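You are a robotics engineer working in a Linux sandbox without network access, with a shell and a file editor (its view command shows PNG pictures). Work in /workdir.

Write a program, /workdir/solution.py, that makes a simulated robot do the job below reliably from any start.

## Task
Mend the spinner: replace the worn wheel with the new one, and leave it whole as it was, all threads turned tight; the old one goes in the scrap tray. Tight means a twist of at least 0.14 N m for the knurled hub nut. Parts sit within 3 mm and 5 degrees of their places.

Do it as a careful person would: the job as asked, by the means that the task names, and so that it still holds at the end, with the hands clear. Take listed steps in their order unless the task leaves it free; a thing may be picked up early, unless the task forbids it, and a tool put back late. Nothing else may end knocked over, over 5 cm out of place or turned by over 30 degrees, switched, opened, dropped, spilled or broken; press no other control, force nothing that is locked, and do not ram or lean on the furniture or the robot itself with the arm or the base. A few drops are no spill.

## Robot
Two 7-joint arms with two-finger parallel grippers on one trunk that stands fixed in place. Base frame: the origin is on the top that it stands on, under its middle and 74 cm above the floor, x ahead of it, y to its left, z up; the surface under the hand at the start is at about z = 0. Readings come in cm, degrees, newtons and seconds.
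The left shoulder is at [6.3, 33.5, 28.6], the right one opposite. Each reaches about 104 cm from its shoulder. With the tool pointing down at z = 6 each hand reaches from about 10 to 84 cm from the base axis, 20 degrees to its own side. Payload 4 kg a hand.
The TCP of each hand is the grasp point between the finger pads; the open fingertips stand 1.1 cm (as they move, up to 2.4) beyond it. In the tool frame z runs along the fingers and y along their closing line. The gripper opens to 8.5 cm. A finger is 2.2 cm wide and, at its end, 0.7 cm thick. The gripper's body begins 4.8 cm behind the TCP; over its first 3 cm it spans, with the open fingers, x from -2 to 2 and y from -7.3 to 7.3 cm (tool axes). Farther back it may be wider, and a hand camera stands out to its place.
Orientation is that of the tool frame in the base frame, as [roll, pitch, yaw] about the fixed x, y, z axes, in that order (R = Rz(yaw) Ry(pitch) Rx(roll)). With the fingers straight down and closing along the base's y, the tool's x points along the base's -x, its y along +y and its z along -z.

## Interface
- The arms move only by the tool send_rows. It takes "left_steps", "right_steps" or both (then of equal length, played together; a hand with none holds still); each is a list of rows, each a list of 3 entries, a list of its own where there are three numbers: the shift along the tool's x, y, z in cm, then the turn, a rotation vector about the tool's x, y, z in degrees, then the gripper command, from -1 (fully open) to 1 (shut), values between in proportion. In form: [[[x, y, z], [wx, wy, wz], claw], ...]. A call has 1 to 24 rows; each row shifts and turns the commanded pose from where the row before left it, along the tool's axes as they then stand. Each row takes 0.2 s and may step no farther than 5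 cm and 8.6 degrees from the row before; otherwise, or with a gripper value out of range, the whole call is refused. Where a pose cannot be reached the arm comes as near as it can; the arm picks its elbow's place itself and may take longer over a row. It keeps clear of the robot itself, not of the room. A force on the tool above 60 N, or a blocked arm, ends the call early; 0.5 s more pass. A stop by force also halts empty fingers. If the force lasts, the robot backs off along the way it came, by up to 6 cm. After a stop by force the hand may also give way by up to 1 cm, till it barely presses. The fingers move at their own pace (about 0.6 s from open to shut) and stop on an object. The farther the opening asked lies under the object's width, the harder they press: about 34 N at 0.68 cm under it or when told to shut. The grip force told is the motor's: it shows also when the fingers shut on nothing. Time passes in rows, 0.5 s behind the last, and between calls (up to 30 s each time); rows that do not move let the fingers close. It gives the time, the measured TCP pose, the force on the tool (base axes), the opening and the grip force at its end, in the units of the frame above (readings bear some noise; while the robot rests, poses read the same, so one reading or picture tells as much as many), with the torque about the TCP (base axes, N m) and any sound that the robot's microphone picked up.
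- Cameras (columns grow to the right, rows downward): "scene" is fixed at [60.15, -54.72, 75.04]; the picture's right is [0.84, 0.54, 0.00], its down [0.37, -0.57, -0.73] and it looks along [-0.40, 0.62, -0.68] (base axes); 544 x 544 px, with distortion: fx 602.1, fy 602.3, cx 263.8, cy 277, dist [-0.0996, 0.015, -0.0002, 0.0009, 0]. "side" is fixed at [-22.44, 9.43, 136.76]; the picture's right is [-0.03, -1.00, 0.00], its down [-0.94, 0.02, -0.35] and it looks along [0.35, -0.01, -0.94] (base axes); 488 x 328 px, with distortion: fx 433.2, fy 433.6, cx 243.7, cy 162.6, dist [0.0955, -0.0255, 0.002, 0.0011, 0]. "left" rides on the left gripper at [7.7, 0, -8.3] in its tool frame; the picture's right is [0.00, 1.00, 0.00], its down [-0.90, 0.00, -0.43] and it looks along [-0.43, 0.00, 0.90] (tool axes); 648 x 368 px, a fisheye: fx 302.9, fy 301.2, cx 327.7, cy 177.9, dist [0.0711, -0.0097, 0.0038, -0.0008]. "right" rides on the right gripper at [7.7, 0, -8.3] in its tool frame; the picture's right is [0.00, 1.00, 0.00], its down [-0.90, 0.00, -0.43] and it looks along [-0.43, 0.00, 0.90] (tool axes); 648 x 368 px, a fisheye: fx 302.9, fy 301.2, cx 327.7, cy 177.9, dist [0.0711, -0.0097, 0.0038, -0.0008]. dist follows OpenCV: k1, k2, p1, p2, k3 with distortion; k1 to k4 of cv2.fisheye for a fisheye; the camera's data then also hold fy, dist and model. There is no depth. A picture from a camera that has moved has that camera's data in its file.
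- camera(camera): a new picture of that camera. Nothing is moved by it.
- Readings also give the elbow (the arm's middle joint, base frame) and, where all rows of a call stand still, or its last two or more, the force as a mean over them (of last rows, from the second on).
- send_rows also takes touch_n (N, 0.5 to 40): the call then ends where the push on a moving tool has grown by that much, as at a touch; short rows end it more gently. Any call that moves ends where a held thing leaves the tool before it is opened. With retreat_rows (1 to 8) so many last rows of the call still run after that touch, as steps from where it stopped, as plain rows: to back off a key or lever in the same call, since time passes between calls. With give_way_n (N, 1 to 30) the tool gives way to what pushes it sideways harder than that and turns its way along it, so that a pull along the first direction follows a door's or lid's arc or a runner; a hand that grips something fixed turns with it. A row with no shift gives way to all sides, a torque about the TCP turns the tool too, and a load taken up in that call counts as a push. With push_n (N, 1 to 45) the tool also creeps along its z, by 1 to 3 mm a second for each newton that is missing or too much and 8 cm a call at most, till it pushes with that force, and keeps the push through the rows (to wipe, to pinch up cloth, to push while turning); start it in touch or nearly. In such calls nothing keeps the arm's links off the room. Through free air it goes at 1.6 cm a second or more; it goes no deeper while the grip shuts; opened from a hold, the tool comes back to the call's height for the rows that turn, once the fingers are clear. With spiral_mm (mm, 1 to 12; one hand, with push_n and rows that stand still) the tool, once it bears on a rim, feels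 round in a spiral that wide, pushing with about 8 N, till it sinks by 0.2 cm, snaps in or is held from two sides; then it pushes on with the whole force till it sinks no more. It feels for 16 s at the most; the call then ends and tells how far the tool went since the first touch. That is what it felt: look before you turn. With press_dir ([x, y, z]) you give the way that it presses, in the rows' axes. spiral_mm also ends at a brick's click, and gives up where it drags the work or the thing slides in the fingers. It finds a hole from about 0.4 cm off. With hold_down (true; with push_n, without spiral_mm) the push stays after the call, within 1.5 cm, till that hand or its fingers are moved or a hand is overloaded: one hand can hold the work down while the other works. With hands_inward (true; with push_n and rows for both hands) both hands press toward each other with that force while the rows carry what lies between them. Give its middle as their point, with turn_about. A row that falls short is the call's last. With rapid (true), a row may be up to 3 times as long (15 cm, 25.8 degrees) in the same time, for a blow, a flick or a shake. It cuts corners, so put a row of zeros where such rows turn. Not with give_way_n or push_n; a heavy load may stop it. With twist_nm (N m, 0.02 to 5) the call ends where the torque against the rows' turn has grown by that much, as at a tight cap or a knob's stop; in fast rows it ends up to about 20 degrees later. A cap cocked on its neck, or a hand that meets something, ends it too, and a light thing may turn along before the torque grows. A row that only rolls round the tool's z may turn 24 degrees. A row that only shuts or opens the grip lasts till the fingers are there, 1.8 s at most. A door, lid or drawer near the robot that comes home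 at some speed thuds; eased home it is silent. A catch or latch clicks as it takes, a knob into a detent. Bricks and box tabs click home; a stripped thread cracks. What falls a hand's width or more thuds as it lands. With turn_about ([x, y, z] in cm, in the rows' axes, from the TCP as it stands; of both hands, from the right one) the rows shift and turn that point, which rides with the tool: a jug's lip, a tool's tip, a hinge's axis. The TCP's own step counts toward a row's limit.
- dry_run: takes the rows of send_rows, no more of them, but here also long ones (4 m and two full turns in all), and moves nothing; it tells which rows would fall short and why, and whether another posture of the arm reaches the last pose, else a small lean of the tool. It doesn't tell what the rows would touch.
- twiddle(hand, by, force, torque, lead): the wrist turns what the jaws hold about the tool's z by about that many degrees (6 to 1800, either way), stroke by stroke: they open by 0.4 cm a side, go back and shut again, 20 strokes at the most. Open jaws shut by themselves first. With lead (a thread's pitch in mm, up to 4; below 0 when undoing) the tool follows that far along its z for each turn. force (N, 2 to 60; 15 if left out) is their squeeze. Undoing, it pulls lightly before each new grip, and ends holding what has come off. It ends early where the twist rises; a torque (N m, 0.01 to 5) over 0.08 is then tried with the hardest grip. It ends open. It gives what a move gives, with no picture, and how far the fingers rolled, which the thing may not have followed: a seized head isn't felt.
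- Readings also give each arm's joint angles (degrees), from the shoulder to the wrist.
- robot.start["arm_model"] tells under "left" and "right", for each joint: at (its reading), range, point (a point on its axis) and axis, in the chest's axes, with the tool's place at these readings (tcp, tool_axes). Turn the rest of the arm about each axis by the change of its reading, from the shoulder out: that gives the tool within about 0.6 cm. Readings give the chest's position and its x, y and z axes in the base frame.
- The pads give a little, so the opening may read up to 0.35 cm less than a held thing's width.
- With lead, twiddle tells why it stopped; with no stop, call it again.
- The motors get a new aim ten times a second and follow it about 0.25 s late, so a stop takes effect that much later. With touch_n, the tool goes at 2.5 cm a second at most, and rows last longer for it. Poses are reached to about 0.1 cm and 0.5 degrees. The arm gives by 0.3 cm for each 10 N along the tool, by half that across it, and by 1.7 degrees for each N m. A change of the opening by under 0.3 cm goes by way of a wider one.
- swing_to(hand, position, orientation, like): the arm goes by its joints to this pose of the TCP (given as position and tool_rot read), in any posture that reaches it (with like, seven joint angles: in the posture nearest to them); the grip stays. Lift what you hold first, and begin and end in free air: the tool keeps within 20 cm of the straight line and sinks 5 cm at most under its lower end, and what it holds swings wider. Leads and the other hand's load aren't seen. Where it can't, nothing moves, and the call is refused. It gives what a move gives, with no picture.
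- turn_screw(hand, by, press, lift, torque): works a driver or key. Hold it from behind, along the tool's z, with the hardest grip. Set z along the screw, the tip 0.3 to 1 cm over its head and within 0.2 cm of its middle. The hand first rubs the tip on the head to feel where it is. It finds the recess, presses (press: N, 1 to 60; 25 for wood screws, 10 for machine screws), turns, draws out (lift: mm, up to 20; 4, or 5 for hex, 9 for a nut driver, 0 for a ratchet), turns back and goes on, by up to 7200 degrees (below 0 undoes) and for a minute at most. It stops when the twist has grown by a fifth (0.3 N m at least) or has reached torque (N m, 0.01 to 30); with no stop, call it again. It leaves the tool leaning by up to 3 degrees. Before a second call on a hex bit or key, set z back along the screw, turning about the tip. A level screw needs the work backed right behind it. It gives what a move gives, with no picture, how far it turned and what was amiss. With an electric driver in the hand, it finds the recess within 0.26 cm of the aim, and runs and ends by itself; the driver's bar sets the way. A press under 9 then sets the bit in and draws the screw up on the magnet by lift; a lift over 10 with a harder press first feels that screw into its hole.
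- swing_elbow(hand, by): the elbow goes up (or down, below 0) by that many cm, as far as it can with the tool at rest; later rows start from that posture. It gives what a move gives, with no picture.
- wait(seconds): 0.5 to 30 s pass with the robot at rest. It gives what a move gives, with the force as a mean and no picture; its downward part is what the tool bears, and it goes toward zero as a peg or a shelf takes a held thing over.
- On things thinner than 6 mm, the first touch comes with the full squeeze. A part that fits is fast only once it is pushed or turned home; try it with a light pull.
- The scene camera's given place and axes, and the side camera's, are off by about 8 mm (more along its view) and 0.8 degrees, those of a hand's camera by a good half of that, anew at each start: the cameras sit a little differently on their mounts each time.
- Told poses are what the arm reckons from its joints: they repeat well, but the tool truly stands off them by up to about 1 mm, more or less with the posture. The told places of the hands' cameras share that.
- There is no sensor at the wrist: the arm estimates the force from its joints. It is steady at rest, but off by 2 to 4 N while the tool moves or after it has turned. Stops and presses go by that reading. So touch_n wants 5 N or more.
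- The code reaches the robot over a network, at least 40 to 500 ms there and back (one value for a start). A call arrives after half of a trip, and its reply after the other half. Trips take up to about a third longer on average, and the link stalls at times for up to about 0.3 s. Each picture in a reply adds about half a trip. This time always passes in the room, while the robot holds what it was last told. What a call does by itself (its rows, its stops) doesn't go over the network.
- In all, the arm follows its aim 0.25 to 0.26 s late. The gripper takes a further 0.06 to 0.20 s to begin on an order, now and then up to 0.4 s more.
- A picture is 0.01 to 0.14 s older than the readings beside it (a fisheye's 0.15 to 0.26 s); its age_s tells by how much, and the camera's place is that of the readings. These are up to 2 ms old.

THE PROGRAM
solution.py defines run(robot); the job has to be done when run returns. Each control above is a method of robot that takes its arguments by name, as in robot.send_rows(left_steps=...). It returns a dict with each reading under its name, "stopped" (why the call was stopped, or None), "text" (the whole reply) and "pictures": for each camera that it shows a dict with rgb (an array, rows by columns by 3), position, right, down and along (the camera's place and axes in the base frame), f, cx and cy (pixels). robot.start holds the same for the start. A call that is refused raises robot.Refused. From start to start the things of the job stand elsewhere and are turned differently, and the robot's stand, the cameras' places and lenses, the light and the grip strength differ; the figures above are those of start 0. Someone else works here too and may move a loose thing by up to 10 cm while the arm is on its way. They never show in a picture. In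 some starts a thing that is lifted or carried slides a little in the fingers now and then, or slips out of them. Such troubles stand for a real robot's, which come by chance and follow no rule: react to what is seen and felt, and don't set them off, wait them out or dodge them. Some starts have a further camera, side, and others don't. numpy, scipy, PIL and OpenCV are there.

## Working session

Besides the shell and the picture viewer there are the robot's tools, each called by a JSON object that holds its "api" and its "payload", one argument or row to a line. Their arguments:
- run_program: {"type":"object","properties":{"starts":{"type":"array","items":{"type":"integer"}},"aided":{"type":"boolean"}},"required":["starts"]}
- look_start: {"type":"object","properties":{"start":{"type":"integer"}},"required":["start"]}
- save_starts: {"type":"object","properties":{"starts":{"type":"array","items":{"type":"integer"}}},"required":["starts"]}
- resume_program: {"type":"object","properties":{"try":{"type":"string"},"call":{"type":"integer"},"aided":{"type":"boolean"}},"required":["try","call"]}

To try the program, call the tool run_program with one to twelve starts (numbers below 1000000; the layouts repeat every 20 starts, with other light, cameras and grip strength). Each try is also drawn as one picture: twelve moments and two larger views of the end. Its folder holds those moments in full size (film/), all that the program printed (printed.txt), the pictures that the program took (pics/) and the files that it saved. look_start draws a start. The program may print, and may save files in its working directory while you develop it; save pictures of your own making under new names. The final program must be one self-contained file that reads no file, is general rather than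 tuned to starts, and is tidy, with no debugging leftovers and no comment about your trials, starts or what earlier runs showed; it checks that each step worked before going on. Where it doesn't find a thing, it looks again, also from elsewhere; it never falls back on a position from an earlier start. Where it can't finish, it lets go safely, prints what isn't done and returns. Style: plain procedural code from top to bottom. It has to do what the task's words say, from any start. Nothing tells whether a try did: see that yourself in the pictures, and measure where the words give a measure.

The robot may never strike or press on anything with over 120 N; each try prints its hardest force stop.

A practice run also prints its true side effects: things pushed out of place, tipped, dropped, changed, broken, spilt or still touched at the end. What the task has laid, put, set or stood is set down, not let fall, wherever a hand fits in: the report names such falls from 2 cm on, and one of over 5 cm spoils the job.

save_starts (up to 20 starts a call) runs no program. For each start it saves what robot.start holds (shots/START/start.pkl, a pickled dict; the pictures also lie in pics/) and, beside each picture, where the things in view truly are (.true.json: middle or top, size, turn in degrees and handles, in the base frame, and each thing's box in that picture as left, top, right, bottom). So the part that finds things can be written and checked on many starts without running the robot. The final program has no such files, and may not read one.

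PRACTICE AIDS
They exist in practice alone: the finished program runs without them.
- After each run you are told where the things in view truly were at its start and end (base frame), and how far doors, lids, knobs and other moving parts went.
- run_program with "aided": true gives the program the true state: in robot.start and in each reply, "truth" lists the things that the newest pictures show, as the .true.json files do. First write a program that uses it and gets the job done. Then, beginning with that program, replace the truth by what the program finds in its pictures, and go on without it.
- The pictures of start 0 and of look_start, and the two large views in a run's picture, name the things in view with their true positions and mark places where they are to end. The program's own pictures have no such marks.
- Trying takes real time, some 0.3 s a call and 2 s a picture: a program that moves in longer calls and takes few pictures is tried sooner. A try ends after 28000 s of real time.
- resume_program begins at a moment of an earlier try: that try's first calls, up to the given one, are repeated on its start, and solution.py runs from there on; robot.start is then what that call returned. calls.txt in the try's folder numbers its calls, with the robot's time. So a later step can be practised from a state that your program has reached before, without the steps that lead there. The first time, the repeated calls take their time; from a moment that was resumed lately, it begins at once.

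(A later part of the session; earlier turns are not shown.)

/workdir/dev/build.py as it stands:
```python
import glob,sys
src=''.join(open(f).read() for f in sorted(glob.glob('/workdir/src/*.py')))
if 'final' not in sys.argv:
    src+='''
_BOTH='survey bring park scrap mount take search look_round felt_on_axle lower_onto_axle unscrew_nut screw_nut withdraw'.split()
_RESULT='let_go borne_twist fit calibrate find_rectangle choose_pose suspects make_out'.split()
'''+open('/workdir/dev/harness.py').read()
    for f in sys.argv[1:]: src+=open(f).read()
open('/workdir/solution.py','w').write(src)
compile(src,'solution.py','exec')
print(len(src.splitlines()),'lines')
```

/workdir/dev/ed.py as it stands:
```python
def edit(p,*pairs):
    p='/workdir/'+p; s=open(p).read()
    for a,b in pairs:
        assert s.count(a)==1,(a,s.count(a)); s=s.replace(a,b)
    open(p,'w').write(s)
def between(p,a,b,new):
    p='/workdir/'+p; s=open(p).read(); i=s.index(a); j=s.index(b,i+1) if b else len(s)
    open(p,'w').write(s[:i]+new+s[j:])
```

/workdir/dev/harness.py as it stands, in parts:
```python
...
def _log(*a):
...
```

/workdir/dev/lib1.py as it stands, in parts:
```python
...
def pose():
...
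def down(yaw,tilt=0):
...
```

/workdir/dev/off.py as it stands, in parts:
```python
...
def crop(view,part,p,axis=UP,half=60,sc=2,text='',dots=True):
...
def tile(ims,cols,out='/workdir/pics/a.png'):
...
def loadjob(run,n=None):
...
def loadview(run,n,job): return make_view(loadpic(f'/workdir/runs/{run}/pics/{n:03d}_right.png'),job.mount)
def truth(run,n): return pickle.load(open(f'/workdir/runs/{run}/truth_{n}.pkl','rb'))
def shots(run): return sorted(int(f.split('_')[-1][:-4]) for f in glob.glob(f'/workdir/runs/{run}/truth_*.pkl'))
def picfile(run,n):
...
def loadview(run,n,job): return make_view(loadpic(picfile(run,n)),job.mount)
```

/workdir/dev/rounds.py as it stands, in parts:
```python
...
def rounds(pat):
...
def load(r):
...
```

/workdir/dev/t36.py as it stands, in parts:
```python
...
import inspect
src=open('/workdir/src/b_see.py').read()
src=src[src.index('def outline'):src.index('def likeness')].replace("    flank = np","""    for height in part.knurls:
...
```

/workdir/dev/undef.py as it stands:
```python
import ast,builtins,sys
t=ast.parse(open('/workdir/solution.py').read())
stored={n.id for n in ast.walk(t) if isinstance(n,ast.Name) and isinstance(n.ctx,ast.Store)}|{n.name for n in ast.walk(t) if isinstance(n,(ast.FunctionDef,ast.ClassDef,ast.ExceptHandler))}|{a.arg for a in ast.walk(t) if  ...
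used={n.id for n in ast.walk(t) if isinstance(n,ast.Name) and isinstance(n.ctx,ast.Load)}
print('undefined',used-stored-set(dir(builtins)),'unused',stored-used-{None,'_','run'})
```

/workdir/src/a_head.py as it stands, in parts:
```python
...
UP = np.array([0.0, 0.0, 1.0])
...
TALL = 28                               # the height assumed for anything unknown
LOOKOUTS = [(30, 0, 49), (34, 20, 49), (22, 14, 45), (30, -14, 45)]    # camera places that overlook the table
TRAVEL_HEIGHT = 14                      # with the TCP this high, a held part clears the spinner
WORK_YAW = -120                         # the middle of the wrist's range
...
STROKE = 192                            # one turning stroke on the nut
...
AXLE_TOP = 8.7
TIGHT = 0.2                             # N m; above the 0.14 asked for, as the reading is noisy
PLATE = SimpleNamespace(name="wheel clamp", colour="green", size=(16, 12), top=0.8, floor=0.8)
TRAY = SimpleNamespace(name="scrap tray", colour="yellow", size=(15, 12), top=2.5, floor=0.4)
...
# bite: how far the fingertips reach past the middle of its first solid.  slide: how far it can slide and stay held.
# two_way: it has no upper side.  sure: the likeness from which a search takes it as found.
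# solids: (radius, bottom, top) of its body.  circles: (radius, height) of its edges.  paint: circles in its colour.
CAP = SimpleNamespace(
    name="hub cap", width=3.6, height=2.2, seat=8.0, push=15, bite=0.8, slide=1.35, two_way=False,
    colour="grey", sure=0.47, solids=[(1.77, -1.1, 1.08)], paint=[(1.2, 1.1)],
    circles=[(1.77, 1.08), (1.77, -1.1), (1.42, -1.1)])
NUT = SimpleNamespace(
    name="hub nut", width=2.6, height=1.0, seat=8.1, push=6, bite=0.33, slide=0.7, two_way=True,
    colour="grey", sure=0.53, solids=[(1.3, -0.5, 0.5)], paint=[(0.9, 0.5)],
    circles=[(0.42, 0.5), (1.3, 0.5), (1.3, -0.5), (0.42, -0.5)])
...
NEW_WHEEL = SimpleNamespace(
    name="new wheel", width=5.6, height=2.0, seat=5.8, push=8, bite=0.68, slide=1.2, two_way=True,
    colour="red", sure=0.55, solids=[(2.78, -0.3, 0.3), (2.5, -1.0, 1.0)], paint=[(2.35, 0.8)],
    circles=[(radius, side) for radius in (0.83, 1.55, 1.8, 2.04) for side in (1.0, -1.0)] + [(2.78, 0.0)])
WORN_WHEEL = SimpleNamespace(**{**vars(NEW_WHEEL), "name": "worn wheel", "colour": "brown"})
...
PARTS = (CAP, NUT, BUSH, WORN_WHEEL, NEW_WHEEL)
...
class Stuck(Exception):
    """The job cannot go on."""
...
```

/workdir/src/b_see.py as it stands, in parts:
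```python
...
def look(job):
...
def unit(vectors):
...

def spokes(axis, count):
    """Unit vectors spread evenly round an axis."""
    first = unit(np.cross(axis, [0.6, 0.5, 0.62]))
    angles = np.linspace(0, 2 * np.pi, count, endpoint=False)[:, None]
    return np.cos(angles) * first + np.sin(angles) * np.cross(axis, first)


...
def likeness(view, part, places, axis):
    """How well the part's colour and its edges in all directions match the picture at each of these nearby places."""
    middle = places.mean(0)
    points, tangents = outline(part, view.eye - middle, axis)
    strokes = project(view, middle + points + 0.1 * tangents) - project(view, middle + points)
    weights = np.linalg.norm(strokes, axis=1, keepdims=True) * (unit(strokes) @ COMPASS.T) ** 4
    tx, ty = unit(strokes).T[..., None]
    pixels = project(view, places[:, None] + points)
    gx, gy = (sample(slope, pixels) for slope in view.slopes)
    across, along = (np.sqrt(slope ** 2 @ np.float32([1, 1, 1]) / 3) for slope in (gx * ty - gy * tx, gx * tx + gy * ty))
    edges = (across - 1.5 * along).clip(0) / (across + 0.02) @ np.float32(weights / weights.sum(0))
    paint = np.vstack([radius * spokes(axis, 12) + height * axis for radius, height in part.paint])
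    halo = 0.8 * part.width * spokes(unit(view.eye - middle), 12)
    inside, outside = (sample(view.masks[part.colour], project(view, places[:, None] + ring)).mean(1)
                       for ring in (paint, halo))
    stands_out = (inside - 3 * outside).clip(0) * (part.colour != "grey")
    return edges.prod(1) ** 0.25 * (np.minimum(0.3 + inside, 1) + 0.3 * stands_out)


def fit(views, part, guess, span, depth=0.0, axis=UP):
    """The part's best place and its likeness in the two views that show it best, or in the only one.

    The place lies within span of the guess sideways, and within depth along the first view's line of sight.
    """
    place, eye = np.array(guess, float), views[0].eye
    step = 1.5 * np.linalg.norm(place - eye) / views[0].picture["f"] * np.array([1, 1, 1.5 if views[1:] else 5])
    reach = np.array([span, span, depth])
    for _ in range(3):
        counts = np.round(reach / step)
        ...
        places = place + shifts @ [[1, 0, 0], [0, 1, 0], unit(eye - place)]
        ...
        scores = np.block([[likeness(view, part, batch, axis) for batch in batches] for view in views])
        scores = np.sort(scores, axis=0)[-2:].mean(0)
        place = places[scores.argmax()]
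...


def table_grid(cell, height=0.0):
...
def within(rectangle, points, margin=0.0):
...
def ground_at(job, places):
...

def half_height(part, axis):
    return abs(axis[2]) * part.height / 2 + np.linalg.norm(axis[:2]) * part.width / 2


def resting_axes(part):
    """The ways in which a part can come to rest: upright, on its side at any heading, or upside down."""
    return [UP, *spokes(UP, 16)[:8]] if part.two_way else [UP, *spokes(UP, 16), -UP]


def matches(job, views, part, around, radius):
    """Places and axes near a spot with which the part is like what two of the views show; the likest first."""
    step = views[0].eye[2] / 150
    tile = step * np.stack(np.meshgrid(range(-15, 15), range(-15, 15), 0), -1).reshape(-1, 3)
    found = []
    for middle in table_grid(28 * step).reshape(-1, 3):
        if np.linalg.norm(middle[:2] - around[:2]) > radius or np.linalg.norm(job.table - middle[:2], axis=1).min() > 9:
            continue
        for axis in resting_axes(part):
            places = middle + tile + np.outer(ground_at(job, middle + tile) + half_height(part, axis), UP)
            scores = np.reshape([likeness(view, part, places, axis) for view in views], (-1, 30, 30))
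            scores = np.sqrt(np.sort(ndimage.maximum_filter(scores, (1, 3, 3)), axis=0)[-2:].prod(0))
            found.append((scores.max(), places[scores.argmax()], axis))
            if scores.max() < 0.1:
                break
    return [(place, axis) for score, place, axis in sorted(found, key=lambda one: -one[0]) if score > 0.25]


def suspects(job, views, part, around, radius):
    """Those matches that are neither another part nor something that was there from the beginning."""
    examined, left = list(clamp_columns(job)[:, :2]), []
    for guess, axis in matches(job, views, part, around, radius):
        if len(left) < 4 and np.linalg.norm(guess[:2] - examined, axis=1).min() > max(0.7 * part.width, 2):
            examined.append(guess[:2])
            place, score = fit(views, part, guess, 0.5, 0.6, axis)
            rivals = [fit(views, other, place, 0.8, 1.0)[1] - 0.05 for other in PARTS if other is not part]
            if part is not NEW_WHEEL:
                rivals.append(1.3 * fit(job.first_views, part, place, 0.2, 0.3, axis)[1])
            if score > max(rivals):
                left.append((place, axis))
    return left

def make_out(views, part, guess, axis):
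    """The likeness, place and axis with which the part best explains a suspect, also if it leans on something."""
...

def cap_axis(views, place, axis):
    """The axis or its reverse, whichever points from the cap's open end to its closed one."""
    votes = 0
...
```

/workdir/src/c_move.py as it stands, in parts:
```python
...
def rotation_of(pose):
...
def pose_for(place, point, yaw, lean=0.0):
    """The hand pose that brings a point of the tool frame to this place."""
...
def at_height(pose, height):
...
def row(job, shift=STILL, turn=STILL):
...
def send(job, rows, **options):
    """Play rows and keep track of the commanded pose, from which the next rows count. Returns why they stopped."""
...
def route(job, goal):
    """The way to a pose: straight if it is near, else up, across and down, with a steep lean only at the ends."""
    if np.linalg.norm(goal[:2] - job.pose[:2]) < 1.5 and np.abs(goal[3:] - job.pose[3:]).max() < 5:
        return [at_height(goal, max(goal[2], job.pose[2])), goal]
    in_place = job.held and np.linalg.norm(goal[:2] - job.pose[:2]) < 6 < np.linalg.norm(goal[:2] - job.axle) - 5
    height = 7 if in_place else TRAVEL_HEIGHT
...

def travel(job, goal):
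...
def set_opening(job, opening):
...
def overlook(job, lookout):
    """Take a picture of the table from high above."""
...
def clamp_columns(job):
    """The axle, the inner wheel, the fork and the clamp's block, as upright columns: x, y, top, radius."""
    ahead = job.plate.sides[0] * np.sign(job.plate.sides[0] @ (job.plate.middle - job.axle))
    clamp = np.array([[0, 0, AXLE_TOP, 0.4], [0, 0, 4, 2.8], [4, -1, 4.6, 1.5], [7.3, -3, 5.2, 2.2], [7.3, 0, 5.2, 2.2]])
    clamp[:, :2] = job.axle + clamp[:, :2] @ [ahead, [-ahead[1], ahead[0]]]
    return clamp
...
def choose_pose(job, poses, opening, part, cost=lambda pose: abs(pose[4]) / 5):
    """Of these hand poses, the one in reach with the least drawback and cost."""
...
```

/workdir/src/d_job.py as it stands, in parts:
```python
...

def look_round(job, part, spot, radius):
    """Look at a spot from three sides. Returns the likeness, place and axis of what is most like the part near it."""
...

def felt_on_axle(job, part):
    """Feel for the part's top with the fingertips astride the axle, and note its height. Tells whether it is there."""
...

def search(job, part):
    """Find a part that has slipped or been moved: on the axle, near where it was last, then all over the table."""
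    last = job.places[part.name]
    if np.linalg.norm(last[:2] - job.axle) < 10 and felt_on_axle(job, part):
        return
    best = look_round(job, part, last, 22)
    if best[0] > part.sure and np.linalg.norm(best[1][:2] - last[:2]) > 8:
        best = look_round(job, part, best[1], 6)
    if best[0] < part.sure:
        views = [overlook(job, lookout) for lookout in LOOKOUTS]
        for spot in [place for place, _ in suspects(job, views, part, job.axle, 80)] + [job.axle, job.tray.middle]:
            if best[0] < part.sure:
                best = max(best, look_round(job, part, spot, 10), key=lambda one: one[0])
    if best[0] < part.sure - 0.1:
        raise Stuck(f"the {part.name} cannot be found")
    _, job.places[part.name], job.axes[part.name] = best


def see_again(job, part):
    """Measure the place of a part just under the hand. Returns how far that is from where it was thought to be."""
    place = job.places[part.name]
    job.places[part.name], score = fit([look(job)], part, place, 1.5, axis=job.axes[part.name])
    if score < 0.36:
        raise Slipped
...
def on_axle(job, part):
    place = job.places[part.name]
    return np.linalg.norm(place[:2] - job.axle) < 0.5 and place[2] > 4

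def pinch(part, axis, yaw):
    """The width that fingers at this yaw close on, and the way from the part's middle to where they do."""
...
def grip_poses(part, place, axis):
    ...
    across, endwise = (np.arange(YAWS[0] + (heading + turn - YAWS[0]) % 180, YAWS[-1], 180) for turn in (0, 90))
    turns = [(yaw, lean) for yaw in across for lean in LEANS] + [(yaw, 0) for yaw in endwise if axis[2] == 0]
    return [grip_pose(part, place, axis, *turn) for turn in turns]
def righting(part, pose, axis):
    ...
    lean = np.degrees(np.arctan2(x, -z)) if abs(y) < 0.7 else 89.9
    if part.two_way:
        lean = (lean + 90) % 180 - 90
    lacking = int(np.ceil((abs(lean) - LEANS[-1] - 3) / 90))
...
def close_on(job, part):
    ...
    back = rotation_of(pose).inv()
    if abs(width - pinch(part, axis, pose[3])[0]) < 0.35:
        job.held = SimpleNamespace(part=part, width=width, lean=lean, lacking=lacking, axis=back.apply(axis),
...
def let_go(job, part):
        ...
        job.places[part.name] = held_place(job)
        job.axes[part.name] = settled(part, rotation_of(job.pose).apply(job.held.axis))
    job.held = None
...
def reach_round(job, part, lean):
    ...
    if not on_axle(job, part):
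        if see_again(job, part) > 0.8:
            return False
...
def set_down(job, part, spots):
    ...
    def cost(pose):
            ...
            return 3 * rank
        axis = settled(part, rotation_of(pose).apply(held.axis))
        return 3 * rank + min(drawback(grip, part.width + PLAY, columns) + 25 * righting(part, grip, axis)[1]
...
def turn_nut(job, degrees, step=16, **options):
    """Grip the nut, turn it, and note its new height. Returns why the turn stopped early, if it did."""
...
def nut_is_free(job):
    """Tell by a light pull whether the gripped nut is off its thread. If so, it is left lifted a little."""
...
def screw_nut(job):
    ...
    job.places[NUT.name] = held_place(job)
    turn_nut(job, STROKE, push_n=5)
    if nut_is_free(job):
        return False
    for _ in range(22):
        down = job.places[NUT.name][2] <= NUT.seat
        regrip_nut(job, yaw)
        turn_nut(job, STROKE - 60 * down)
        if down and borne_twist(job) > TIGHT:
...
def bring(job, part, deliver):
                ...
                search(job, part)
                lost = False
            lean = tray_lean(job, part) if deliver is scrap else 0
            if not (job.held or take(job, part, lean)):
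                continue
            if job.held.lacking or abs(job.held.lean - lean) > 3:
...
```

```bash
cd /workdir && cat > dev/t37.py <<'E'
exec(open('/workdir/dev/off.py').read());exec(open('/workdir/dev/rounds.py').read())
seen=set()
for r in list(rounds('021'))+list(rounds('019'))+list(rounds('018'))+list(rounds('015')):
    T=[truth(r.run,n).get('knurled hub nut') for n in r.cams]
    if len(T)!=3 or not all(T): continue
    T=T[0];c=np.array(T['centre'],float)
    key=(r.run,*c.round())
    if c[2]>3 or np.linalg.norm(c[:2]-r.spot[:2])>9 or key in seen: continue
    seen.add(key)
    job=loadjob(r.run,r.call);views=[loadview(r.run,n,job) for n in r.cams]
    y,t=np.radians([T['yaw'],T['tilt']])
    a=np.array([np.sin(y)*np.sin(t),-np.cos(y)*np.sin(t),np.cos(t)]) if T['tilt'] in(0,90,180) else UP
    s,p,a=make_out(views,NUT,c,a)
    for v in views:
        f=unit(v.eye-p)@a
        sc=np.array([fit([v],SimpleNamespace(**{**vars(NUT),'solids':[],'circles':[(q,.5)]}),p,.2,axis=np.sign(f)*a)[1] for q in (.34,.38,.42,.46,.5,.54,.58)])
        print(r.run,r.call,T['tilt'],'facing %5.2f'%f,sc,'%5.2f'%(sc[1]-sc[5]))
E
python dev/t37.py
```

```text
021_start10 151 0 facing  0.98 [0.86 0.86 0.86 0.85 0.82 0.76 0.64]  0.10
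021_start10 151 0 facing  0.92 [0.89 0.89 0.87 0.86 0.82 0.77 0.67]  0.11
021_start10 151 0 facing  0.81 [0.72 0.74 0.75 0.75 0.73 0.71 0.65]  0.03
021_start10 174 153 facing  0.95 [0.73 0.7  0.68 0.66 0.63 0.57 0.58]  0.13
021_start10 174 153 facing  0.95 [0.79 0.79 0.78 0.77 0.75 0.71 0.65]  0.08
021_start10 174 153 facing  0.85 [0.54 0.54 0.52 0.51 0.52 0.54 0.56] -0.00
021_start10 197 90 facing  0.53 [0.64 0.67 0.61 0.53 0.46 0.39 0.34]  0.28
021_start10 197 90 facing -0.04 [0.66 0.66 0.66 0.65 0.61 0.59 0.63]  0.07
021_start10 197 90 facing -0.18 [0.39 0.37 0.37 0.37 0.35 0.35 0.35]  0.02
021_start12 163 0 facing  0.89 [0.79 0.79 0.78 0.76 0.72 0.66 0.57]  0.13
021_start12 163 0 facing  0.84 [0.89 0.89 0.88 0.87 0.85 0.81 0.75]  0.08
021_start12 163 0 facing  0.90 [0.84 0.84 0.84 0.82 0.79 0.74 0.65]  0.11
021_start12 376 90 facing -0.07 [0.4  0.26 0.34 0.55 0.45 0.45 0.55] -0.19
021_start12 376 90 facing -0.44 [0.32 0.31 0.3  0.3  0.31 0.36 0.37] -0.04
021_start12 376 90 facing -0.08 [0.48 0.45 0.48 0.52 0.54 0.54 0.55] -0.09
021_start15 141 180 facing -0.96 [0.62 0.63 0.63 0.61 0.58 0.54 0.49]  0.09
021_start15 141 180 facing -0.92 [0.84 0.85 0.83 0.76 0.66 0.55 0.51]  0.29
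021_start15 141 180 facing -0.79 [0.7  0.71 0.71 0.71 0.71 0.7  0.67]  0.01
021_start15 162 180 facing -0.98 [0.82 0.83 0.83 0.83 0.81 0.79 0.76]  0.04
021_start15 162 180 facing -0.86 [0.78 0.8  0.81 0.82 0.81 0.8  0.78]  0.00
021_start15 162 180 facing -0.80 [0.77 0.77 0.77 0.76 0.73 0.7  0.65]  0.07
021_start15 198 180 facing -0.98 [0.82 0.86 0.88 0.88 0.88 0.86 0.83]  0.00
021_start15 198 180 facing -0.90 [0.81 0.82 0.82 0.82 0.81 0.79 0.76]  0.03
021_start15 198 180 facing -0.80 [0.68 0.7  0.71 0.72 0.71 0.68 0.65]  0.02
021_start17 131 0 facing  0.97 [0.88 0.88 0.88 0.85 0.82 0.76 0.65]  0.13
021_start17 131 0 facing  0.92 [0.88 0.88 0.87 0.86 0.83 0.77 0.67]  0.11
021_start17 131 0 facing  0.83 [0.77 0.79 0.79 0.78 0.76 0.72 0.65]  0.07
021_start23 94 0 facing  0.93 [0.82 0.81 0.79 0.75 0.69 0.6  0.48]  0.21
021_start23 94 0 facing  0.80 [0.82 0.84 0.85 0.84 0.81 0.76 0.67]  0.08
021_start23 94 0 facing  0.81 [0.85 0.86 0.85 0.82 0.79 0.73 0.64]  0.13
021_start25 87 90 facing  0.34 [0.4  0.47 0.49 0.49 0.47 0.44 0.42]  0.03
021_start25 87 90 facing  0.55 [0.58 0.6  0.59 0.59 0.54 0.47 0.45]  0.13
021_start25 87 90 facing  0.07 [0.8  0.8  0.8  0.79 0.78 0.78 0.8 ]  0.03
021_start25 270 90 facing  0.17 [0.51 0.5  0.49 0.5  0.5  0.5  0.49] -0.00
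021_start25 270 90 facing  0.02 [0.87 0.87 0.86 0.86 0.85 0.86 0.86]  0.01
021_start25 270 90 facing -0.53 [0.66 0.71 0.71 0.67 0.61 0.56 0.53]  0.15
019_start14 103 0 facing  0.86 [0.88 0.87 0.86 0.84 0.8  0.75 0.67]  0.12
019_start14 103 0 facing  0.99 [0.9  0.9  0.89 0.88 0.84 0.77 0.63]  0.13
019_start14 103 0 facing  0.90 [0.76 0.77 0.78 0.76 0.74 0.68 0.6 ]  0.09
019_start17 232 0 facing  0.85 [0.85 0.85 0.84 0.82 0.79 0.75 0.67]  0.09
019_start17 232 0 facing  0.98 [0.87 0.87 0.86 0.84 0.79 0.7  0.55]  0.17
019_start17 232 0 facing  0.91 [0.8  0.81 0.81 0.8  0.77 0.71 0.61]  0.10
015_start3 133 0 facing  0.85 [0.83 0.82 0.82 0.81 0.77 0.73 0.65]  0.09
015_start3 133 0 facing  0.98 [0.83 0.83 0.83 0.81 0.77 0.69 0.57]  0.13
015_start3 133 0 facing  0.92 [0.79 0.84 0.84 0.83 0.8  0.74 0.64]  0.09
015_start8 123 0 facing  0.99 [0.91 0.92 0.92 0.9  0.86 0.76 0.53]  0.16
015_start8 123 0 facing  0.89 [0.87 0.88 0.88 0.86 0.84 0.79 0.7 ]  0.09
015_start8 123 0 facing  0.80 [0.89 0.9  0.9  0.88 0.85 0.8  0.72]  0.10
015_start8 233 0 facing  1.00 [0.87 0.9  0.91 0.9  0.85 0.72 0.45]  0.18
015_start8 233 0 facing  0.87 [0.85 0.87 0.87 0.86 0.83 0.77 0.68]  0.10
015_start8 233 0 facing  0.80 [0.88 0.89 0.89 0.87 0.84 0.8  0.73]  0.09
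```

```bash
cd /workdir && grep -lE "(new|worn) \[[^]]*\] y[-0-9]* t(180|179|1[0-7][0-9]|9[0-9]|8[0-9])" runs/*/log.txt; cat shots/0/*.true.json 2>/dev/null | head -c 1500; ls shots/0 shots/0/pics
```

```text
runs/018_start5/log.txt
runs/019_start17/log.txt
runs/021_start17/log.txt
shots/0:
pics
start.pkl

shots/0/pics:
000_left.json
000_left.png
000_left.true.json
000_right.json
000_right.png
000_right.true.json
000_scene.json
000_scene.png
000_scene.true.json
000_side.json
000_side.png
000_side.true.json
```

```bash
cd /workdir && cat > dev/t38.py <<'E'
exec(open('/workdir/dev/off.py').read())
ims=[]
for run in ('018_start5','019_start17','021_start17'):
  for name in ('new wheel','worn wheel'):
    got={}
    for n in shots(run):
        T=truth(run,n).get(name)
        if not T or n<20: continue
        job=loadjob(run,n);c=np.array(T['centre'],float);q=json.load(open(picfile(run,n)[:-4]+'.json'));q=q.get('camera',q) if isinstance(q.get('camera'),dict) else q
        e=np.array(q['position'])-c;d=np.linalg.norm(e)/max(-unit(e)@q['along'],.1)**3/unit(e)[2]
        k=round(T['tilt']/180)
        if c[2]<3 and d<got.get(k,(99,))[0]: got[k]=(d,n,T)
    if 1 in got:
        for k,(d,n,T) in got.items():
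            job=loadjob(run,n);v=loadview(run,n,job);c=np.array(T['centre'],float)
            ims.append(cv2.resize(crop(v,NUT,c,half=int(1150/np.linalg.norm(v.eye-c)),sc=3,text=f'{run} {n} t{T["tilt"]} y{T["yaw"]}',dots=False),(400,400)))
tile(ims,4)
print(T)
E
python dev/t38.py
```

```text
{'name': 'worn wheel', 'centre': [32.2, -24.5, 1.4], 'size': [5.6, 5.6, 2.0], 'yaw': 83.0, 'tilt': 0, 'foot_top_z': [0.4, 2.4]}
```

View /workdir/pics/a.png

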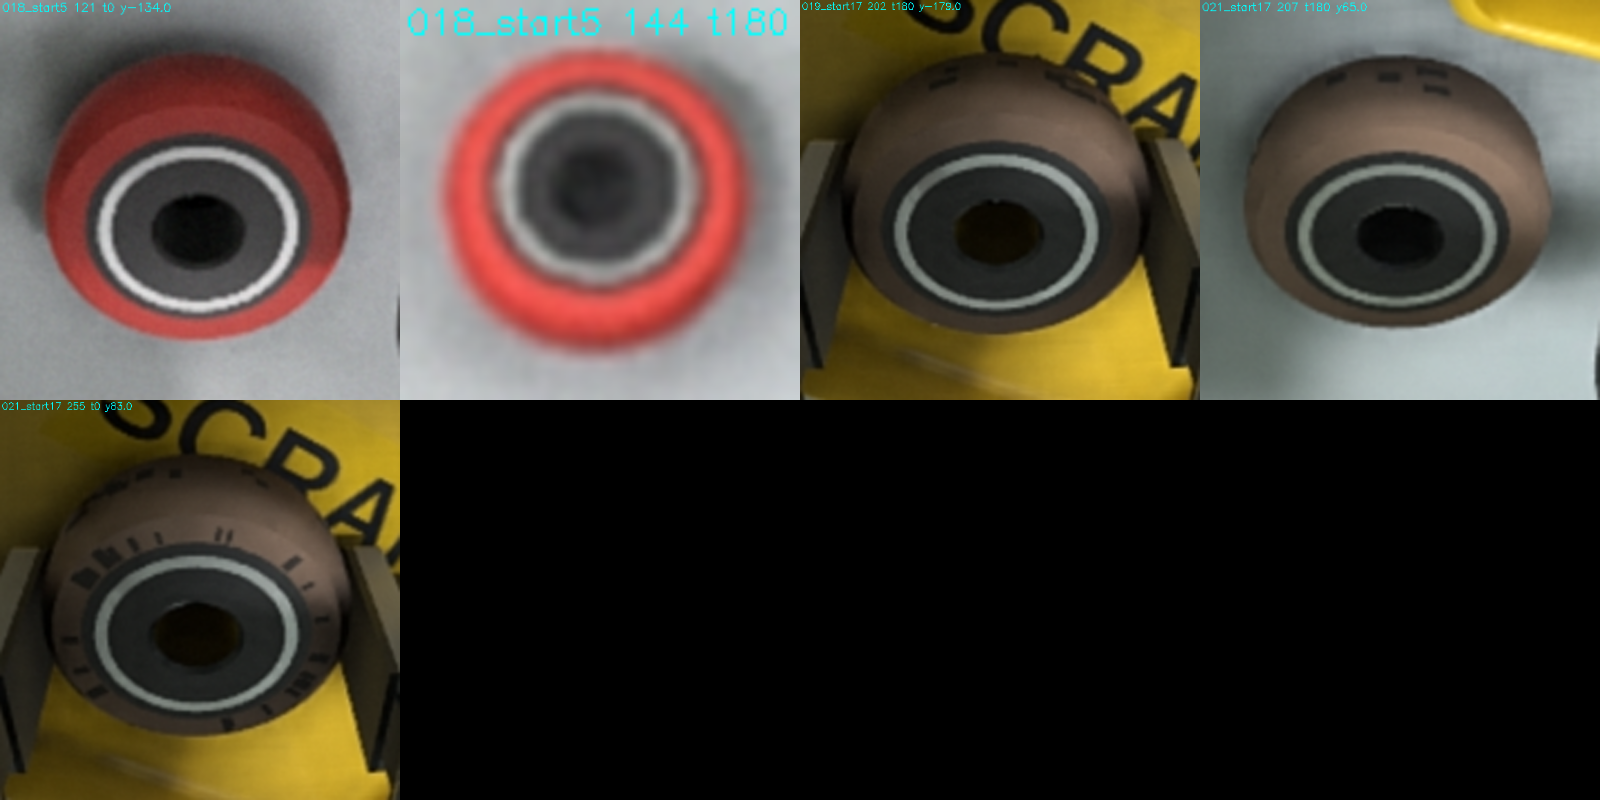

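```bash
cd /workdir && cp -r src /tmp/src_021 && python - <<'E'
exec(open('dev/ed.py').read())
between('src/b_see.py','def half_height','def cap_axis','''def half_height(part, axis):
    """How high the middle of a part lies over its lowest point."""
    return max(radius * np.linalg.norm(axis[:2]) - end * axis[2] for radius, *ends in part.solids for end in ends)


def resting_axes(part):
    """The ways in which a part can come to rest: upright, on its side at any heading, or upside down."""
    return [UP, *spokes(UP, 24)[:12]] if part.ends_alike else [UP, *spokes(UP, 16), -UP]


def old_likeness(job, part, place, axis):
    """How much a place looked like a part of the spinner before that was taken apart."""
    return 0 if part is NEW_WHEEL else fit(job.first_views, part, place, 0.2, 0.3, axis)[1]


def matches(job, views, part, around, radius):
    """Places and axes near a spot with which the part is like something new in two views; the likest first."""
    step = views[0].eye[2] / 150
    tile = step * np.stack(np.meshgrid(range(-15, 15), range(-15, 15), 0), -1).reshape(-1, 3)
    found = []
    for middle in table_grid(28 * step).reshape(-1, 3):
        if distance(middle, around) > radius or distance(middle, job.table) > 20 * step:
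            continue
        for axis in resting_axes(part):
            places = middle + tile + np.outer(ground_at(job, middle + tile) + half_height(part, axis), UP)
            scores = np.reshape([likeness(view, part, places, axis) for view in views], (-1, 30, 30))
            scores = np.sqrt(np.sort(ndimage.maximum_filter(scores, (1, 3, 3)), axis=0)[-2:].prod(0))
            score, place = scores.max(), places[scores.argmax()]
            if score < 0.1:
                break
            if score > 0.22 and distance(place, job.table) < 2.5 < distance(place, clamp_columns(job)):
                found.append((score - old_likeness(job, part, place, axis), place, axis))
    return [(place, axis) for score, place, axis in sorted(found, key=lambda one: -one[0]) if score > 0.17]


def make_out(views, part, guess, axis):
    """The likeness, place and axis with which the part best explains a match, also if it leans on something."""
    place, score = fit(views, part, guess, 0.5, 0.3, axis)
    for nudge in (0.3, 0.2, 0.12, 0.06):
        for tilted in unit(axis + nudge * spokes(axis, 6)):
            shifted, tilted_score = fit(views, part, place, 0.2, 0.3, tilted)
            if tilted_score > score + 0.004:
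                score, place, axis = tilted_score, shifted, tilted
    return score, place, axis


def suspects(job, views, part, around, radius):
    """The few things near a spot that are more like this part than like another: likeness, place and axis of each."""
    guesses, found, distinct = [], [], []
    for guess, axis in matches(job, views, part, around, radius):
        if len(guesses) < 9 and sum(distance(guess, other) < part.width for other in guesses) < 3:
            guesses.append(guess)
            score, place, axis = make_out(views, part, guess, axis)
            if all(fit(views, other, place, 1.2, 1.0)[1] < score + 0.05 for other in PARTS if other is not part):
                found.append((score - old_likeness(job, part, place, axis), place, axis))
    for score, place, axis in sorted(found, key=lambda one: -one[0]):
        if all(distance(place, other) > part.width for _, other, _ in distinct):
            distinct.append((score, place, cap_axis(views, place, axis) if part is CAP else axis))
    return distinct


''')
edit('src/b_see.py',('''def spokes(axis''','''def distance(place, others):
    """The level distance from a place to another, or to the nearest of several."""
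    return np.linalg.norm(np.asarray(others)[..., :2] - place[:2], axis=-1).min()


def spokes(axis'''),("in the two views that show it best, or in the only one.","in the views that show it best, three at most."),("np.sort(scores, axis=0)[-2:].mean(0)","np.sort(scores, axis=0)[-3:].mean(0)"),
("""    across, along = (np.sqrt(slope ** 2 @ np.float32([1, 1, 1]) / 3) for slope in (gx * ty - gy * tx, gx * tx + gy * ty))""",
"""    across, along = (np.sqrt(slope ** 2 @ np.float32([1 / 3] * 3)) for slope in (gx * ty - gy * tx, gx * tx + gy * ty))"""))
s=open('src/a_head.py').read()
import re
s=re.sub(r' sure=[\d.]+,','',s).replace('two_way=','ends_alike=').replace("# two_way: it has no upper side.  sure: the likeness from which a search takes it as found.\n","")
s=s.replace("(34, 20, 49), (22, 14, 45)","(28, 13, 44), (18, 18, 42)")
open('src/a_head.py','w').write(s)
between('src/d_job.py','def look_round','def felt_on_axle','''def look_round(job, part, spot):
    """Take pictures of a spot from three sides."""
    views = []
    job.opening = 8.5
    for side in (WORK_YAW + 90, WORK_YAW, WORK_YAW - 90):
        poses = [pose_for([*spot[:2], 1], [-2, 0, away], side + aside, lean)
                 for away in (13, 19, 30) for aside in (-30, 0, 30) for lean in (0, 15, -15)]
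        travel(job, choose_pose(job, poses, job.opening, part,
                                lambda pose: pose[2] / 2 + abs(pose[3] - side) / 15 + abs(pose[4]) / 5))
        views.append(look(job))
    return views


def settled(axis):
    """A measured axis, made exactly upright or level where it nearly is."""
    if abs(axis[2]) > 0.97:
        return np.sign(axis[2]) * UP
    return unit(axis * [1, 1, 0]) if abs(axis[2]) < 0.25 else axis


''')
between('src/d_job.py','def search','def see_again','''def search(job, part):
    """Find a part that has slipped or been moved: on the axle, near where it was last, then all over the table."""
    last = job.places[part.name]
    if distance(last, job.axle) < 10 and felt_on_axle(job, part):
        return
    for spot, radius in ((last, 20), (last, 80), (job.axle, 20), (job.tray.middle, 14)):
        near = radius < 80
        views = look_round(job, part, spot) if near else [overlook(job, lookout) for lookout in LOOKOUTS]
        for score, place, axis in suspects(job, views, part, spot, radius):
            if not (near and distance(place, spot) < 15 * min(score, 0.5)):
                closer = suspects(job, look_round(job, part, place), part, place, 4)
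                score, place, axis = closer[0] if closer else (0, place, axis)
            if score > SURE:
                turned = part.ends_alike and axis @ job.axes[part.name] < 0
                job.places[part.name], job.axes[part.name] = place, settled(-axis if turned else axis)
                return
    raise Stuck(f"the {part.name} cannot be found")


''')
edit('src/a_head.py',("PLATE = Simple","SURE = 0.25                             # the likeness from which a search takes a part as found\nPLATE = Simple"))
edit('src/d_job.py',("if score < 0.36:","if score < (0.36 if job.axes[part.name][2] else 0.22):"),
("for yaw in endwise if axis[2] == 0]","for yaw in endwise if abs(axis[2]) < 0.5]"),
("    if part.two_way:\n        lean","    if part in (NEW_WHEEL, WORN_WHEEL):\n        lean"),
("if abs(width - pinch(part, axis, pose[3])[0]) < 0.35:","if -0.35 < width - pinch(part, axis, pose[3])[0] < 0.2:"),
("settled(part, rotation_of(job.pose)","settled(rotation_of(job.pose)"),("settled(part, rotation_of(pose)","settled(rotation_of(pose)"),
("""    turn_nut(job, STROKE, push_n=5)
    if nut_is_free(job):
        return False
""","""    turn_nut(job, STROKE, push_n=5)
    send(job, [row(job, [0, 0, -0.2])])     # takes the push off
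    if nut_is_free(job):
        if job.places[NUT.name][2] < NUT.seat + 0.4:    # only a nut that is upside down slides over the thread
            job.held.axis *= -1
        return False
"""),
("""                lost = False
""","""                lost = False
                if deliver is scrap and within(job.tray, job.places[part.name], -2.5):
                    return
"""),("np.linalg.norm(place[:2] - job.axle) < 0.5 and","distance(place, job.axle) < 0.5 and"))
edit('src/c_move.py',("np.linalg.norm(goal[:2] - job.pose[:2]) < 1.5","distance(goal, job.pose) < 1.5"),
("np.linalg.norm(goal[:2] - job.pose[:2]) < 6 < np.linalg.norm(goal[:2] - job.axle) - 5","distance(goal, job.pose) < 6 and distance(goal, job.axle) > 11"),
("""    clamp = np.array([[0, 0, AXLE_TOP, 0.4], [0, 0, 4, 2.8], [4, -1, 4.6, 1.5], [7.3, -3, 5.2, 2.2], [7.3, 0, 5.2, 2.2]])""",
"""    clamp = np.array([[0, 0, AXLE_TOP, 0.4], [0, 0, 4, 2.8], [4, -1, 4.6, 1.5],
                      [7.3, -3, 5.2, 2.2], [7.3, 0, 5.2, 2.2]])"""))
edit('dev/build.py',("suspects make_out'","suspects'"),("search look_round","search look_round"))
E
python dev/undef.py; grep -h -A3 ">screw_nut" runs/018*/log.txt runs/021*/log.txt | grep push_n | cut -c1-120
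cat > dev/t39.py <<'E'
exec(open('/workdir/dev/off.py').read());exec(open('/workdir/dev/rounds.py').read())
cv2.setNumThreads(1)
R=[];seen=set()
for r in list(rounds('021'))+list(rounds('019')):
    key=(r.run,r.name,*np.round(r.spot[:2]/5),*(np.round(r.true['centre']) if r.true else ()))
    if key not in seen and len(r.cams)==3: seen.add(key);R.append(r)
for r in R[int(sys.argv[1])::2]:
    t=time.time();job,views=load(r)
    S=suspects(job,views,r.part,r.spot,20 if r.radius==22 else 4)
    c=np.array(r.true['centre']) if r.true else np.array([99,99,0])
    print(r.run[:3]+r.run[-2:],r.call,r.name,'r',r.radius,'d%.0f'%distance(c,r.spot),'seen',r.seen,'t',r.true and r.true['tilt'],'%ds'%(time.time()-t),
      ' | '.join('T %.2f %s t%.0f'%(s,p-c,np.degrees(np.arccos(a[2].clip(-1,1)))) if distance(p,c)<1.5 else 'f %.2f %s d%.0f'%(s,p.round(0),distance(p,r.spot)) for s,p,a in S),flush=True)
E
export OMP_NUM_THREADS=1 OPENBLAS_NUM_THREADS=1; (python dev/t39.py 0 > /tmp/o0 2>&1 & python dev/t39.py 1 > /tmp/o1 2>&1; wait)
```

```text
undefined set() unused {'_resume', '__init__', '__getattr__'}
      #163 rows15 {'push_n': 5} t332 [  16.92    2.04   10.87 -216.1    -0.     -0.  ] F [3.2, -3.9, 3.9] Tz 0.07 w 2.6 
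      #162 rows15 {'push_n': 5} t346 [  26.98   17.04   10.85 -215.7    -0.2     0.  ] F [-4.5, 0.8, 5.1] Tz -0.02 w 2.5
      #162 rows15 {'push_n': 5} t362 [  21.95    2.03   10.83 -215.9     0.      0.  ] F [-2.5, -1.4, 4.0] Tz 0.43 w 2.5
      #165 rows15 {'push_n': 5} t360 [  21.84   12.11   10.85 -215.5    -0.4    -0.1 ] F [-4.4, -3.2, 3.0] Tz 0.12 w 2.5
      #159 rows15 {'push_n': 5} t313 [  21.97    2.07   10.9  -216.1    -0.3    -0.2 ] F [-2.7, -2.2, 3.1] Tz -0.04 w 2.
      #201 rows15 {'push_n': 5} t424 [  27.02   11.99   10.95 -216.     -0.1    -0.1 ] F [-1.4, -2.2, 4.2] Tz -0.06 w 2.
      #176 rows15 {'push_n': 5} t350 [  16.95    7.05   10.97 -216.3    -0.      0.  ] F [-0.3, -3.4, 4.2] Tz -0.12 w 2.
      #352 rows15 {'push_n': 5} t808 [  21.86    2.11   10.86 -216.     -0.3    -0.1 ] F [-3.0, 5.1, 1.8] Tz -0.33 w 2.5
      #339 rows15 {'push_n': 5} t788 [  26.91    7.06   10.18 -215.7    -0.3     0.4 ] F [-5.0, 0.3, 5.4] Tz -0.05 w 2.5
      #309 rows15 {'push_n': 5} t699 [  26.95    2.03   10.8  -215.8    -0.3    -0.1 ] F [-1.1, -5.1, 3.7] Tz 0.14 w 2.6
      #531 rows15 {'push_n': 5} t1138 [  21.96    1.96   10.86 -215.8     0.      0.  ] F [0.3, -1.2, 5.0] Tz -0.23 w 2.
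Still running in the background as job /tmp/bash_jobs.1000/6cecc668131c (pid 5099).
```

```bash
cd /workdir && cat /tmp/o0 /tmp/o1 | sort -k3,4 -k1,1 -k2,2n | grep -vE "d(1[3-9]|[2-9][0-9]|1[0-9][0-9]) .*s $" | sed 's/  */ /g;s/\[ /[/g;s/hub //' | cut -c1-150
```

```text
01910 99 bush r 22 d4 seen 3 t 180 14s T 0.67 [-0.01 0.03 -0.02] t180
01910 119 bush r 22 d3 seen 3 t 180 13s T 0.71 [-0.02 -0.01 -0.02] t177
01910 139 bush r 22 d3 seen 3 t 90 15s T 0.49 [0.01 -0.01 0.06] t88
01914 103 bush r 22 d9 seen 3 t 180 12s T 0.71 [0.04 -0.1 0.14] t180
01914 112 bush r 6 d0 seen 3 t 180 12s T 0.68 [0.02 -0.02 0.05] t177
01917 232 bush r 22 d4 seen 3 t 180 14s T 0.75 [-0.03 0.07 0.11] t180
01917 255 bush r 22 d3 seen 3 t 180 13s T 0.74 [-0.01 0.08 0.14] t180
02112 198 bush r 22 d2 seen 3 t 90 18s T 0.52 [0.05 -0.01 0.14] t90
02112 221 bush r 22 d0 seen 3 t 90 10s T 0.55 [0.01 -0.01 0.17] t89
02114 181 bush r 22 d5 seen 3 t 67 13s T 0.48 [-0.03 -0. 0.17] t65
02115 198 bush r 22 d3 seen 3 t 180 12s T 0.77 [0.03 0. 0.05] t180
02115 221 bush r 22 d0 seen 3 t 90 16s T 0.52 [0.05 -0.1 0.06] t85
02115 244 bush r 22 d0 seen 3 t 0 14s T 0.67 [0.02 -0.01 0.12] t0
02123 132 bush r 22 d14 seen 3 t 67 14s T 0.24 [-0.43 -0.13 -0.07] t32
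02123 155 bush r 10 d0 seen 3 t 67 9s T 0.53 [-0.01 -0.09 0.25] t66
02123 339 bush r 22 d0 seen 3 t 90 13s T 0.55 [0.02 -0.13 0.26] t87
02123 446 bush r 22 d3 seen 3 t 90 11s T 0.54 [0.04 -0.1 0.34] t88
02123 469 bush r 22 d0 seen 3 t 90 9s T 0.53 [0.07 -0.09 0.27] t89
01912 27 cap r 22 d30 seen 3 t 90 21s f 0.09 [19. 4. 2.] d5
01912 50 cap r 10 d0 seen 3 t 90 5s T 0.31 [-0.08 0.06 0.23] t92
01915 27 cap r 22 d16 seen 3 t 90 33s T 0.48 [0.1 0.09 0.16] t88
01915 36 cap r 6 d1 seen 3 t 90 11s T 0.46 [-0.01 0.06 0.22] t92
01923 27 cap r 22 d15 seen 3 t 180 26s T 0.35 [0.09 -0.03 0.12] t180
01923 36 cap r 6 d0 seen 3 t 180 15s T 0.50 [-0.24 0.08 0.18] t173
02110 28 cap r 22 d9 seen 3 t 180 37s T 0.61 [-0.08 0.01 0.12] t180 | f 0.14 [23. -7. 2.] d20 | f 0.11 [34. 13. 2.] d15 | f 0.10 [-1. 8. 1.] d20
02110 37 cap r 6 d0 seen 3 t 180 11s T 0.57 [-0.07 -0.02 0.09] t180
02110 61 cap r 22 d0 seen 3 t 89 38s T 0.51 [-0.08 0.03 0.11] t89 | f 0.14 [4. -8. 1.] d20 | f 0.06 [31. 9. 2.] d15
02110 85 cap r 22 d0 seen 3 t 0 31s T 0.52 [-0.06 -0.05 -0.04] t0 | f 0.15 [24. -7. 1.] d20
02113 28 cap r 22 d38 seen 3 t 91 25s f 0.10 [28. -15. 3.] d19
02113 110 cap r 10 d0 seen 3 t 87 8s T 0.28 [-0.59 0.53 -0.63] t92
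02113 120 cap r 10 d42 seen 3 t 87 5s f 0.19 [46. -15. 2.] d4
02114 28 cap r 22 d7 seen 3 t 180 33s T 0.52 [0.15 -0.01 0.12] t180 | f 0.15 [2. -11. 2.] d19 | f 0.13 [25. -24. 1.] d19 | f 0.12 [5. -7. 1.] d15
02114 52 cap r 22 d0 seen 3 t 90 51s T 0.44 [-0.03 -0.08 0.14] t91 | f 0.13 [25. -6. 2.] d19 | f 0.11 [29. -6. 2.] d19 | f 0.11 [5. 9. 2.] d20
02114 76 cap r 22 d0 seen 3 t 90 45s T 0.47 [-0. 0.01 0.21] t89 | f 0.15 [-1. -12. 2.] d20 | f 0.14 [4. -10. 1.] d15 | f 0.12 [24. -28. 1.] d19 | f 0.
02114 100 cap r 22 d0 seen 3 t 0 57s T 0.49 [0.04 -0.12 0.02] t0 | f 0.18 [9. 7. 3.] d16 | f 0.13 [3. 10. 1.] d22 | f 0.12 [25. -6. 2.] d19
02114 419 cap r 22 d5 seen 3 t 0 29s T 0.49 [0. 0. 0.07] t0 | f 0.14 [29. -7. 1.] d19 | f 0.13 [9. 5. 2.] d17 | f 0.12 [25. -8. 1.] d19
02115 26 cap r 22 d8 seen 3 t 90 27s T 0.66 [0.09 -0.05 0.05] t89
02115 48 cap r 22 d1 seen 3 t 90 27s T 0.51 [0.01 0.05 0.15] t90 | f 0.17 [2. -8. 1.] d23 | f 0.14 [29. -25. 2.] d22
02115 72 cap r 22 d0 seen 3 t 0 30s T 0.57 [0.03 -0.06 -0.1 ] t3 | f 0.17 [1. -8. 1.] d23
02117 28 cap r 22 d16 seen 3 t 0 21s f 0.14 [18. 17. 3.] d15
02117 51 cap r 10 d0 seen 3 t 0 10s T 0.54 [-0.08 0.04 0.09] t0
02110 151 nut r 22 d0 seen 3 t 0 38s T 0.61 [-0.06 0.01 0.11] t0 | f 0.25 [16. 13. 0.] d9 | f 0.21 [7. 9. 2.] d19 | f 0.17 [24. -0. 2.] d17 | f 0.15 [
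02110 174 nut r 22 d3 seen 3 t 153 31s T 0.45 [0.03 -0.11 0.13] t32 | f 0.22 [16. 14. 1.] d8 | f 0.19 [26. -1. 2.] d18
02110 197 nut r 22 d5 seen 3 t 90 37s T 0.34 [-0.19 -0.05 0.3 ] t77 | f 0.19 [6. 7. 2.] d19 | f 0.07 [30. 3. 3.] d14
02110 220 nut r 10 d0 seen 3 t 90 8s T 0.30 [-0.2 -0.05 0.23] t79
02110 285 nut r 22 d23 seen 3 t 90 15s f 0.21 [38. 11. 1.] d11 | f 0.20 [38. 2. 1.] d18
02110 300 nut r 22 d24 seen 3 t 90 15s f 0.26 [38. 11. 1.] d15
02110 440 nut r 10 d21 seen 3 t 90 4s f 0.11 [38. 2. 1.] d4
02110 756 nut r 10 d19 seen 3 t 90 7s f 0.15 [38. 12. 2.] d4
02112 284 nut r 22 d15 seen 3 t 90 30s T 0.23 [-0.02 0.09 0.16] t92 | f 0.17 [29. -6. 2.] d17
02112 334 nut r 22 d20 seen 3 t 90 30s T 0.20 [0.14 -0.16 0.4 ] t84
02112 366 nut r 10 d54 seen 1 t 90 5s f 0.21 [35. -29. 1.] d1
02112 376 nut r 10 d0 seen 3 t 90 8s T 0.34 [0.01 0.03 0.51] t92
02115 141 nut r 22 d1 seen 3 t 180 31s T 0.54 [-0. 0. 0.07] t0
02115 162 nut r 22 d3 seen 3 t 180 34s T 0.56 [0.08 -0.08 0.05] t7 | f 0.21 [27. 0. 1.] d17
02117 131 nut r 22 d0 seen 3 t 0 28s T 0.63 [0.01 0.02 0.2 ] t0 | f 0.18 [38. -6. 2.] d19 | f 0.17 [31. -4. 2.] d16
02123 85 nut r 22 d11 seen 3 t 0 22s T 0.60 [0.06 -0.11 0.31] t0
02123 94 nut r 6 d0 seen 3 t 0 6s T 0.58 [-0.04 -0.06 0.25] t3
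02125 87 nut r 22 d7 seen 3 t 90 27s T 0.37 [0.06 -0.07 0.11] t88 | f 0.16 [8. 3. 1.] d20
02125 110 nut r 10 d1 seen 3 t 90 8s T 0.30 [0.11 -0.01 0.16] t93
02125 119 nut r 10 d12 seen 3 t 90 1s 
02125 129 nut r 10 d10 seen 3 t 90 1s 
02125 270 nut r 22 d1 seen 3 t 90 25s T 0.41 [-0.37 0.23 -1.38] t75 | f 0.20 [7. -1. 1.] d15
02125 332 nut r 10 d12 seen 3 t 90 1s 
02112 163 new wheel r 22 d1 seen 3 t 0 17s T 1.00 [-0.01 -0.02 0.06] t0 | f 0.35 [22. 4. 2.] d17
02115 276 new wheel r 22 d8 seen 3 t 0 17s T 0.99 [0.03 -0.02 0.1 ] t0 | f 0.28 [26. 9. 3.] d12
02115 285 new wheel r 6 d0 seen 3 t 0 10s T 0.99 [0.02 -0.1 0.03] t0
02123 408 new wheel r 22 d3 seen 3 t 30 16s T 0.88 [0.05 -0.06 0.26] t30 | f 0.34 [22. 5. 3.] d7
01917 120 worn wheel r 22 d4 seen 3 t 180 15s T 0.89 [-0.07 0.03 0.16] t0
01917 147 worn wheel r 22 d1 seen 3 t 180 14s T 0.97 [-0.05 0.09 0.16] t0
01917 170 worn wheel r 22 d11 seen 3 t 180 17s T 0.82 [-0.06 0.03 0.22] t0
01917 179 worn wheel r 6 d0 seen 3 t 180 10s T 0.92 [0.05 0.01 0.16] t3
02112 114 worn wheel r 22 d16 seen 3 t 0 20s T 0.69 [-0.05 -0.12 0.02] t0
02112 123 worn wheel r 6 d0 seen 3 t 0 10s T 0.78 [0.02 0.02 0.09] t0
02114 219 worn wheel r 22 d10 seen 3 t 0 16s T 0.78 [-0.04 0.01 0.23] t0
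02114 228 worn wheel r 6 d0 seen 3 t 0 9s T 0.82 [0.01 -0.03 0.13] t0
02114 253 worn wheel r 22 d2 seen 3 t 0 20s T 0.74 [0.02 -0. 0.16] t3
02117 184 worn wheel r 22 d13 seen 3 t 180 13s T 0.88 [0.09 -0.03 0.19] t0
02117 193 worn wheel r 6 d0 seen 3 t 180 10s T 0.89 [-0.01 0.04 0.16] t0
02117 233 worn wheel r 22 d2 seen 3 t 0 13s T 0.85 [-0. 0.01 0.19] t3
```

```bash
cd /workdir && python - <<'E'
exec(open('dev/ed.py').read())
edit('src/b_see.py',("if tilted_score > score + 0.004:","if tilted_score > score + 0.004 and shifted[2] > half_height(part, tilted) - 0.2:"))
edit('src/a_head.py',("SURE = 0.25                             # the likeness from which a search takes a part as found\n",""),
('colour="grey", solids=[(1.77','colour="grey", sure=0.25, solids=[(1.77'),('colour="grey", solids=[(1.3','colour="grey", sure=0.25, solids=[(1.3'),
('colour="yellow", solids','colour="yellow", sure=0.3, solids'),('colour="red", solids','colour="red", sure=0.45, solids'),
("# solids: (radius","# ends_alike: it looks the same upside down.  sure: the likeness from which a search takes it as found.\n# solids: (radius"))
edit('src/d_job.py',("if not (near and distance(place, spot) < 15 * min(score, 0.5)):","if not near or distance(place, spot) > (7 if score > part.sure + 0.15 else 2):"),("score > SURE","score > part.sure"),
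("if score < (0.36 if job.axes[part.name][2] else 0.22):","if score < 0.36:"),
("""        if see_again(job, part) > 0.8:""","""        if abs(axis[2]) == 1 and see_again(job, part) > 0.8:"""))
E
cat > dev/inject.py <<'E'

# ---- practice drops of my own
_travel = travel
_rng = [None, 0]
def travel(job, goal):
    if _rng[0] is None: _rng[0] = np.random.default_rng(int(_time.time() * 1000) % 2**31)
    r = _rng[0]
    if job.held and _rng[1] < 3 and abs(job.pose[4]) < 20 and abs(goal[4]) < 20 and not job.held.lacking and r.random() < (0.6 if job.held.part is NUT else 0.25):
        _rng[1] += 1
        mid = at_height(job.pose + r.uniform(0.0, 0.7) * (goal - job.pose), 14)
        mid[3] = WORK_YAW; mid[4] = r.uniform(-25, 25)
        _travel(job, mid)
        _log('INJECT')
        job.robot.send_rows(right_steps=[[[0, 0, 0], [0, 0, 0], -1]] * 3)
        set_opening(job, 0)
    _travel(job, goal)
E
python - <<'E'
s=open('/workdir/dev/ev').read()
s=s.replace("elif l.startswith('<look_round'): e=re.sub(r'\\s+',' ',l.split('=')[1])","elif l.startswith('<suspects'): e=re.sub(r'(\\.\\d)\\d+(?=[ \\]])(?! \\[)',r'\\1',re.sub(r'\\s+',' ',l.split('= ')[-1]).split(')')[0][1:]+')')")
open('/workdir/dev/ev','w').write(s)
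E
python dev/undef.py; python dev/build.py dev/inject.py
```

```text
undefined set() unused {'_resume', '__init__', '__getattr__'}
1150 lines
```

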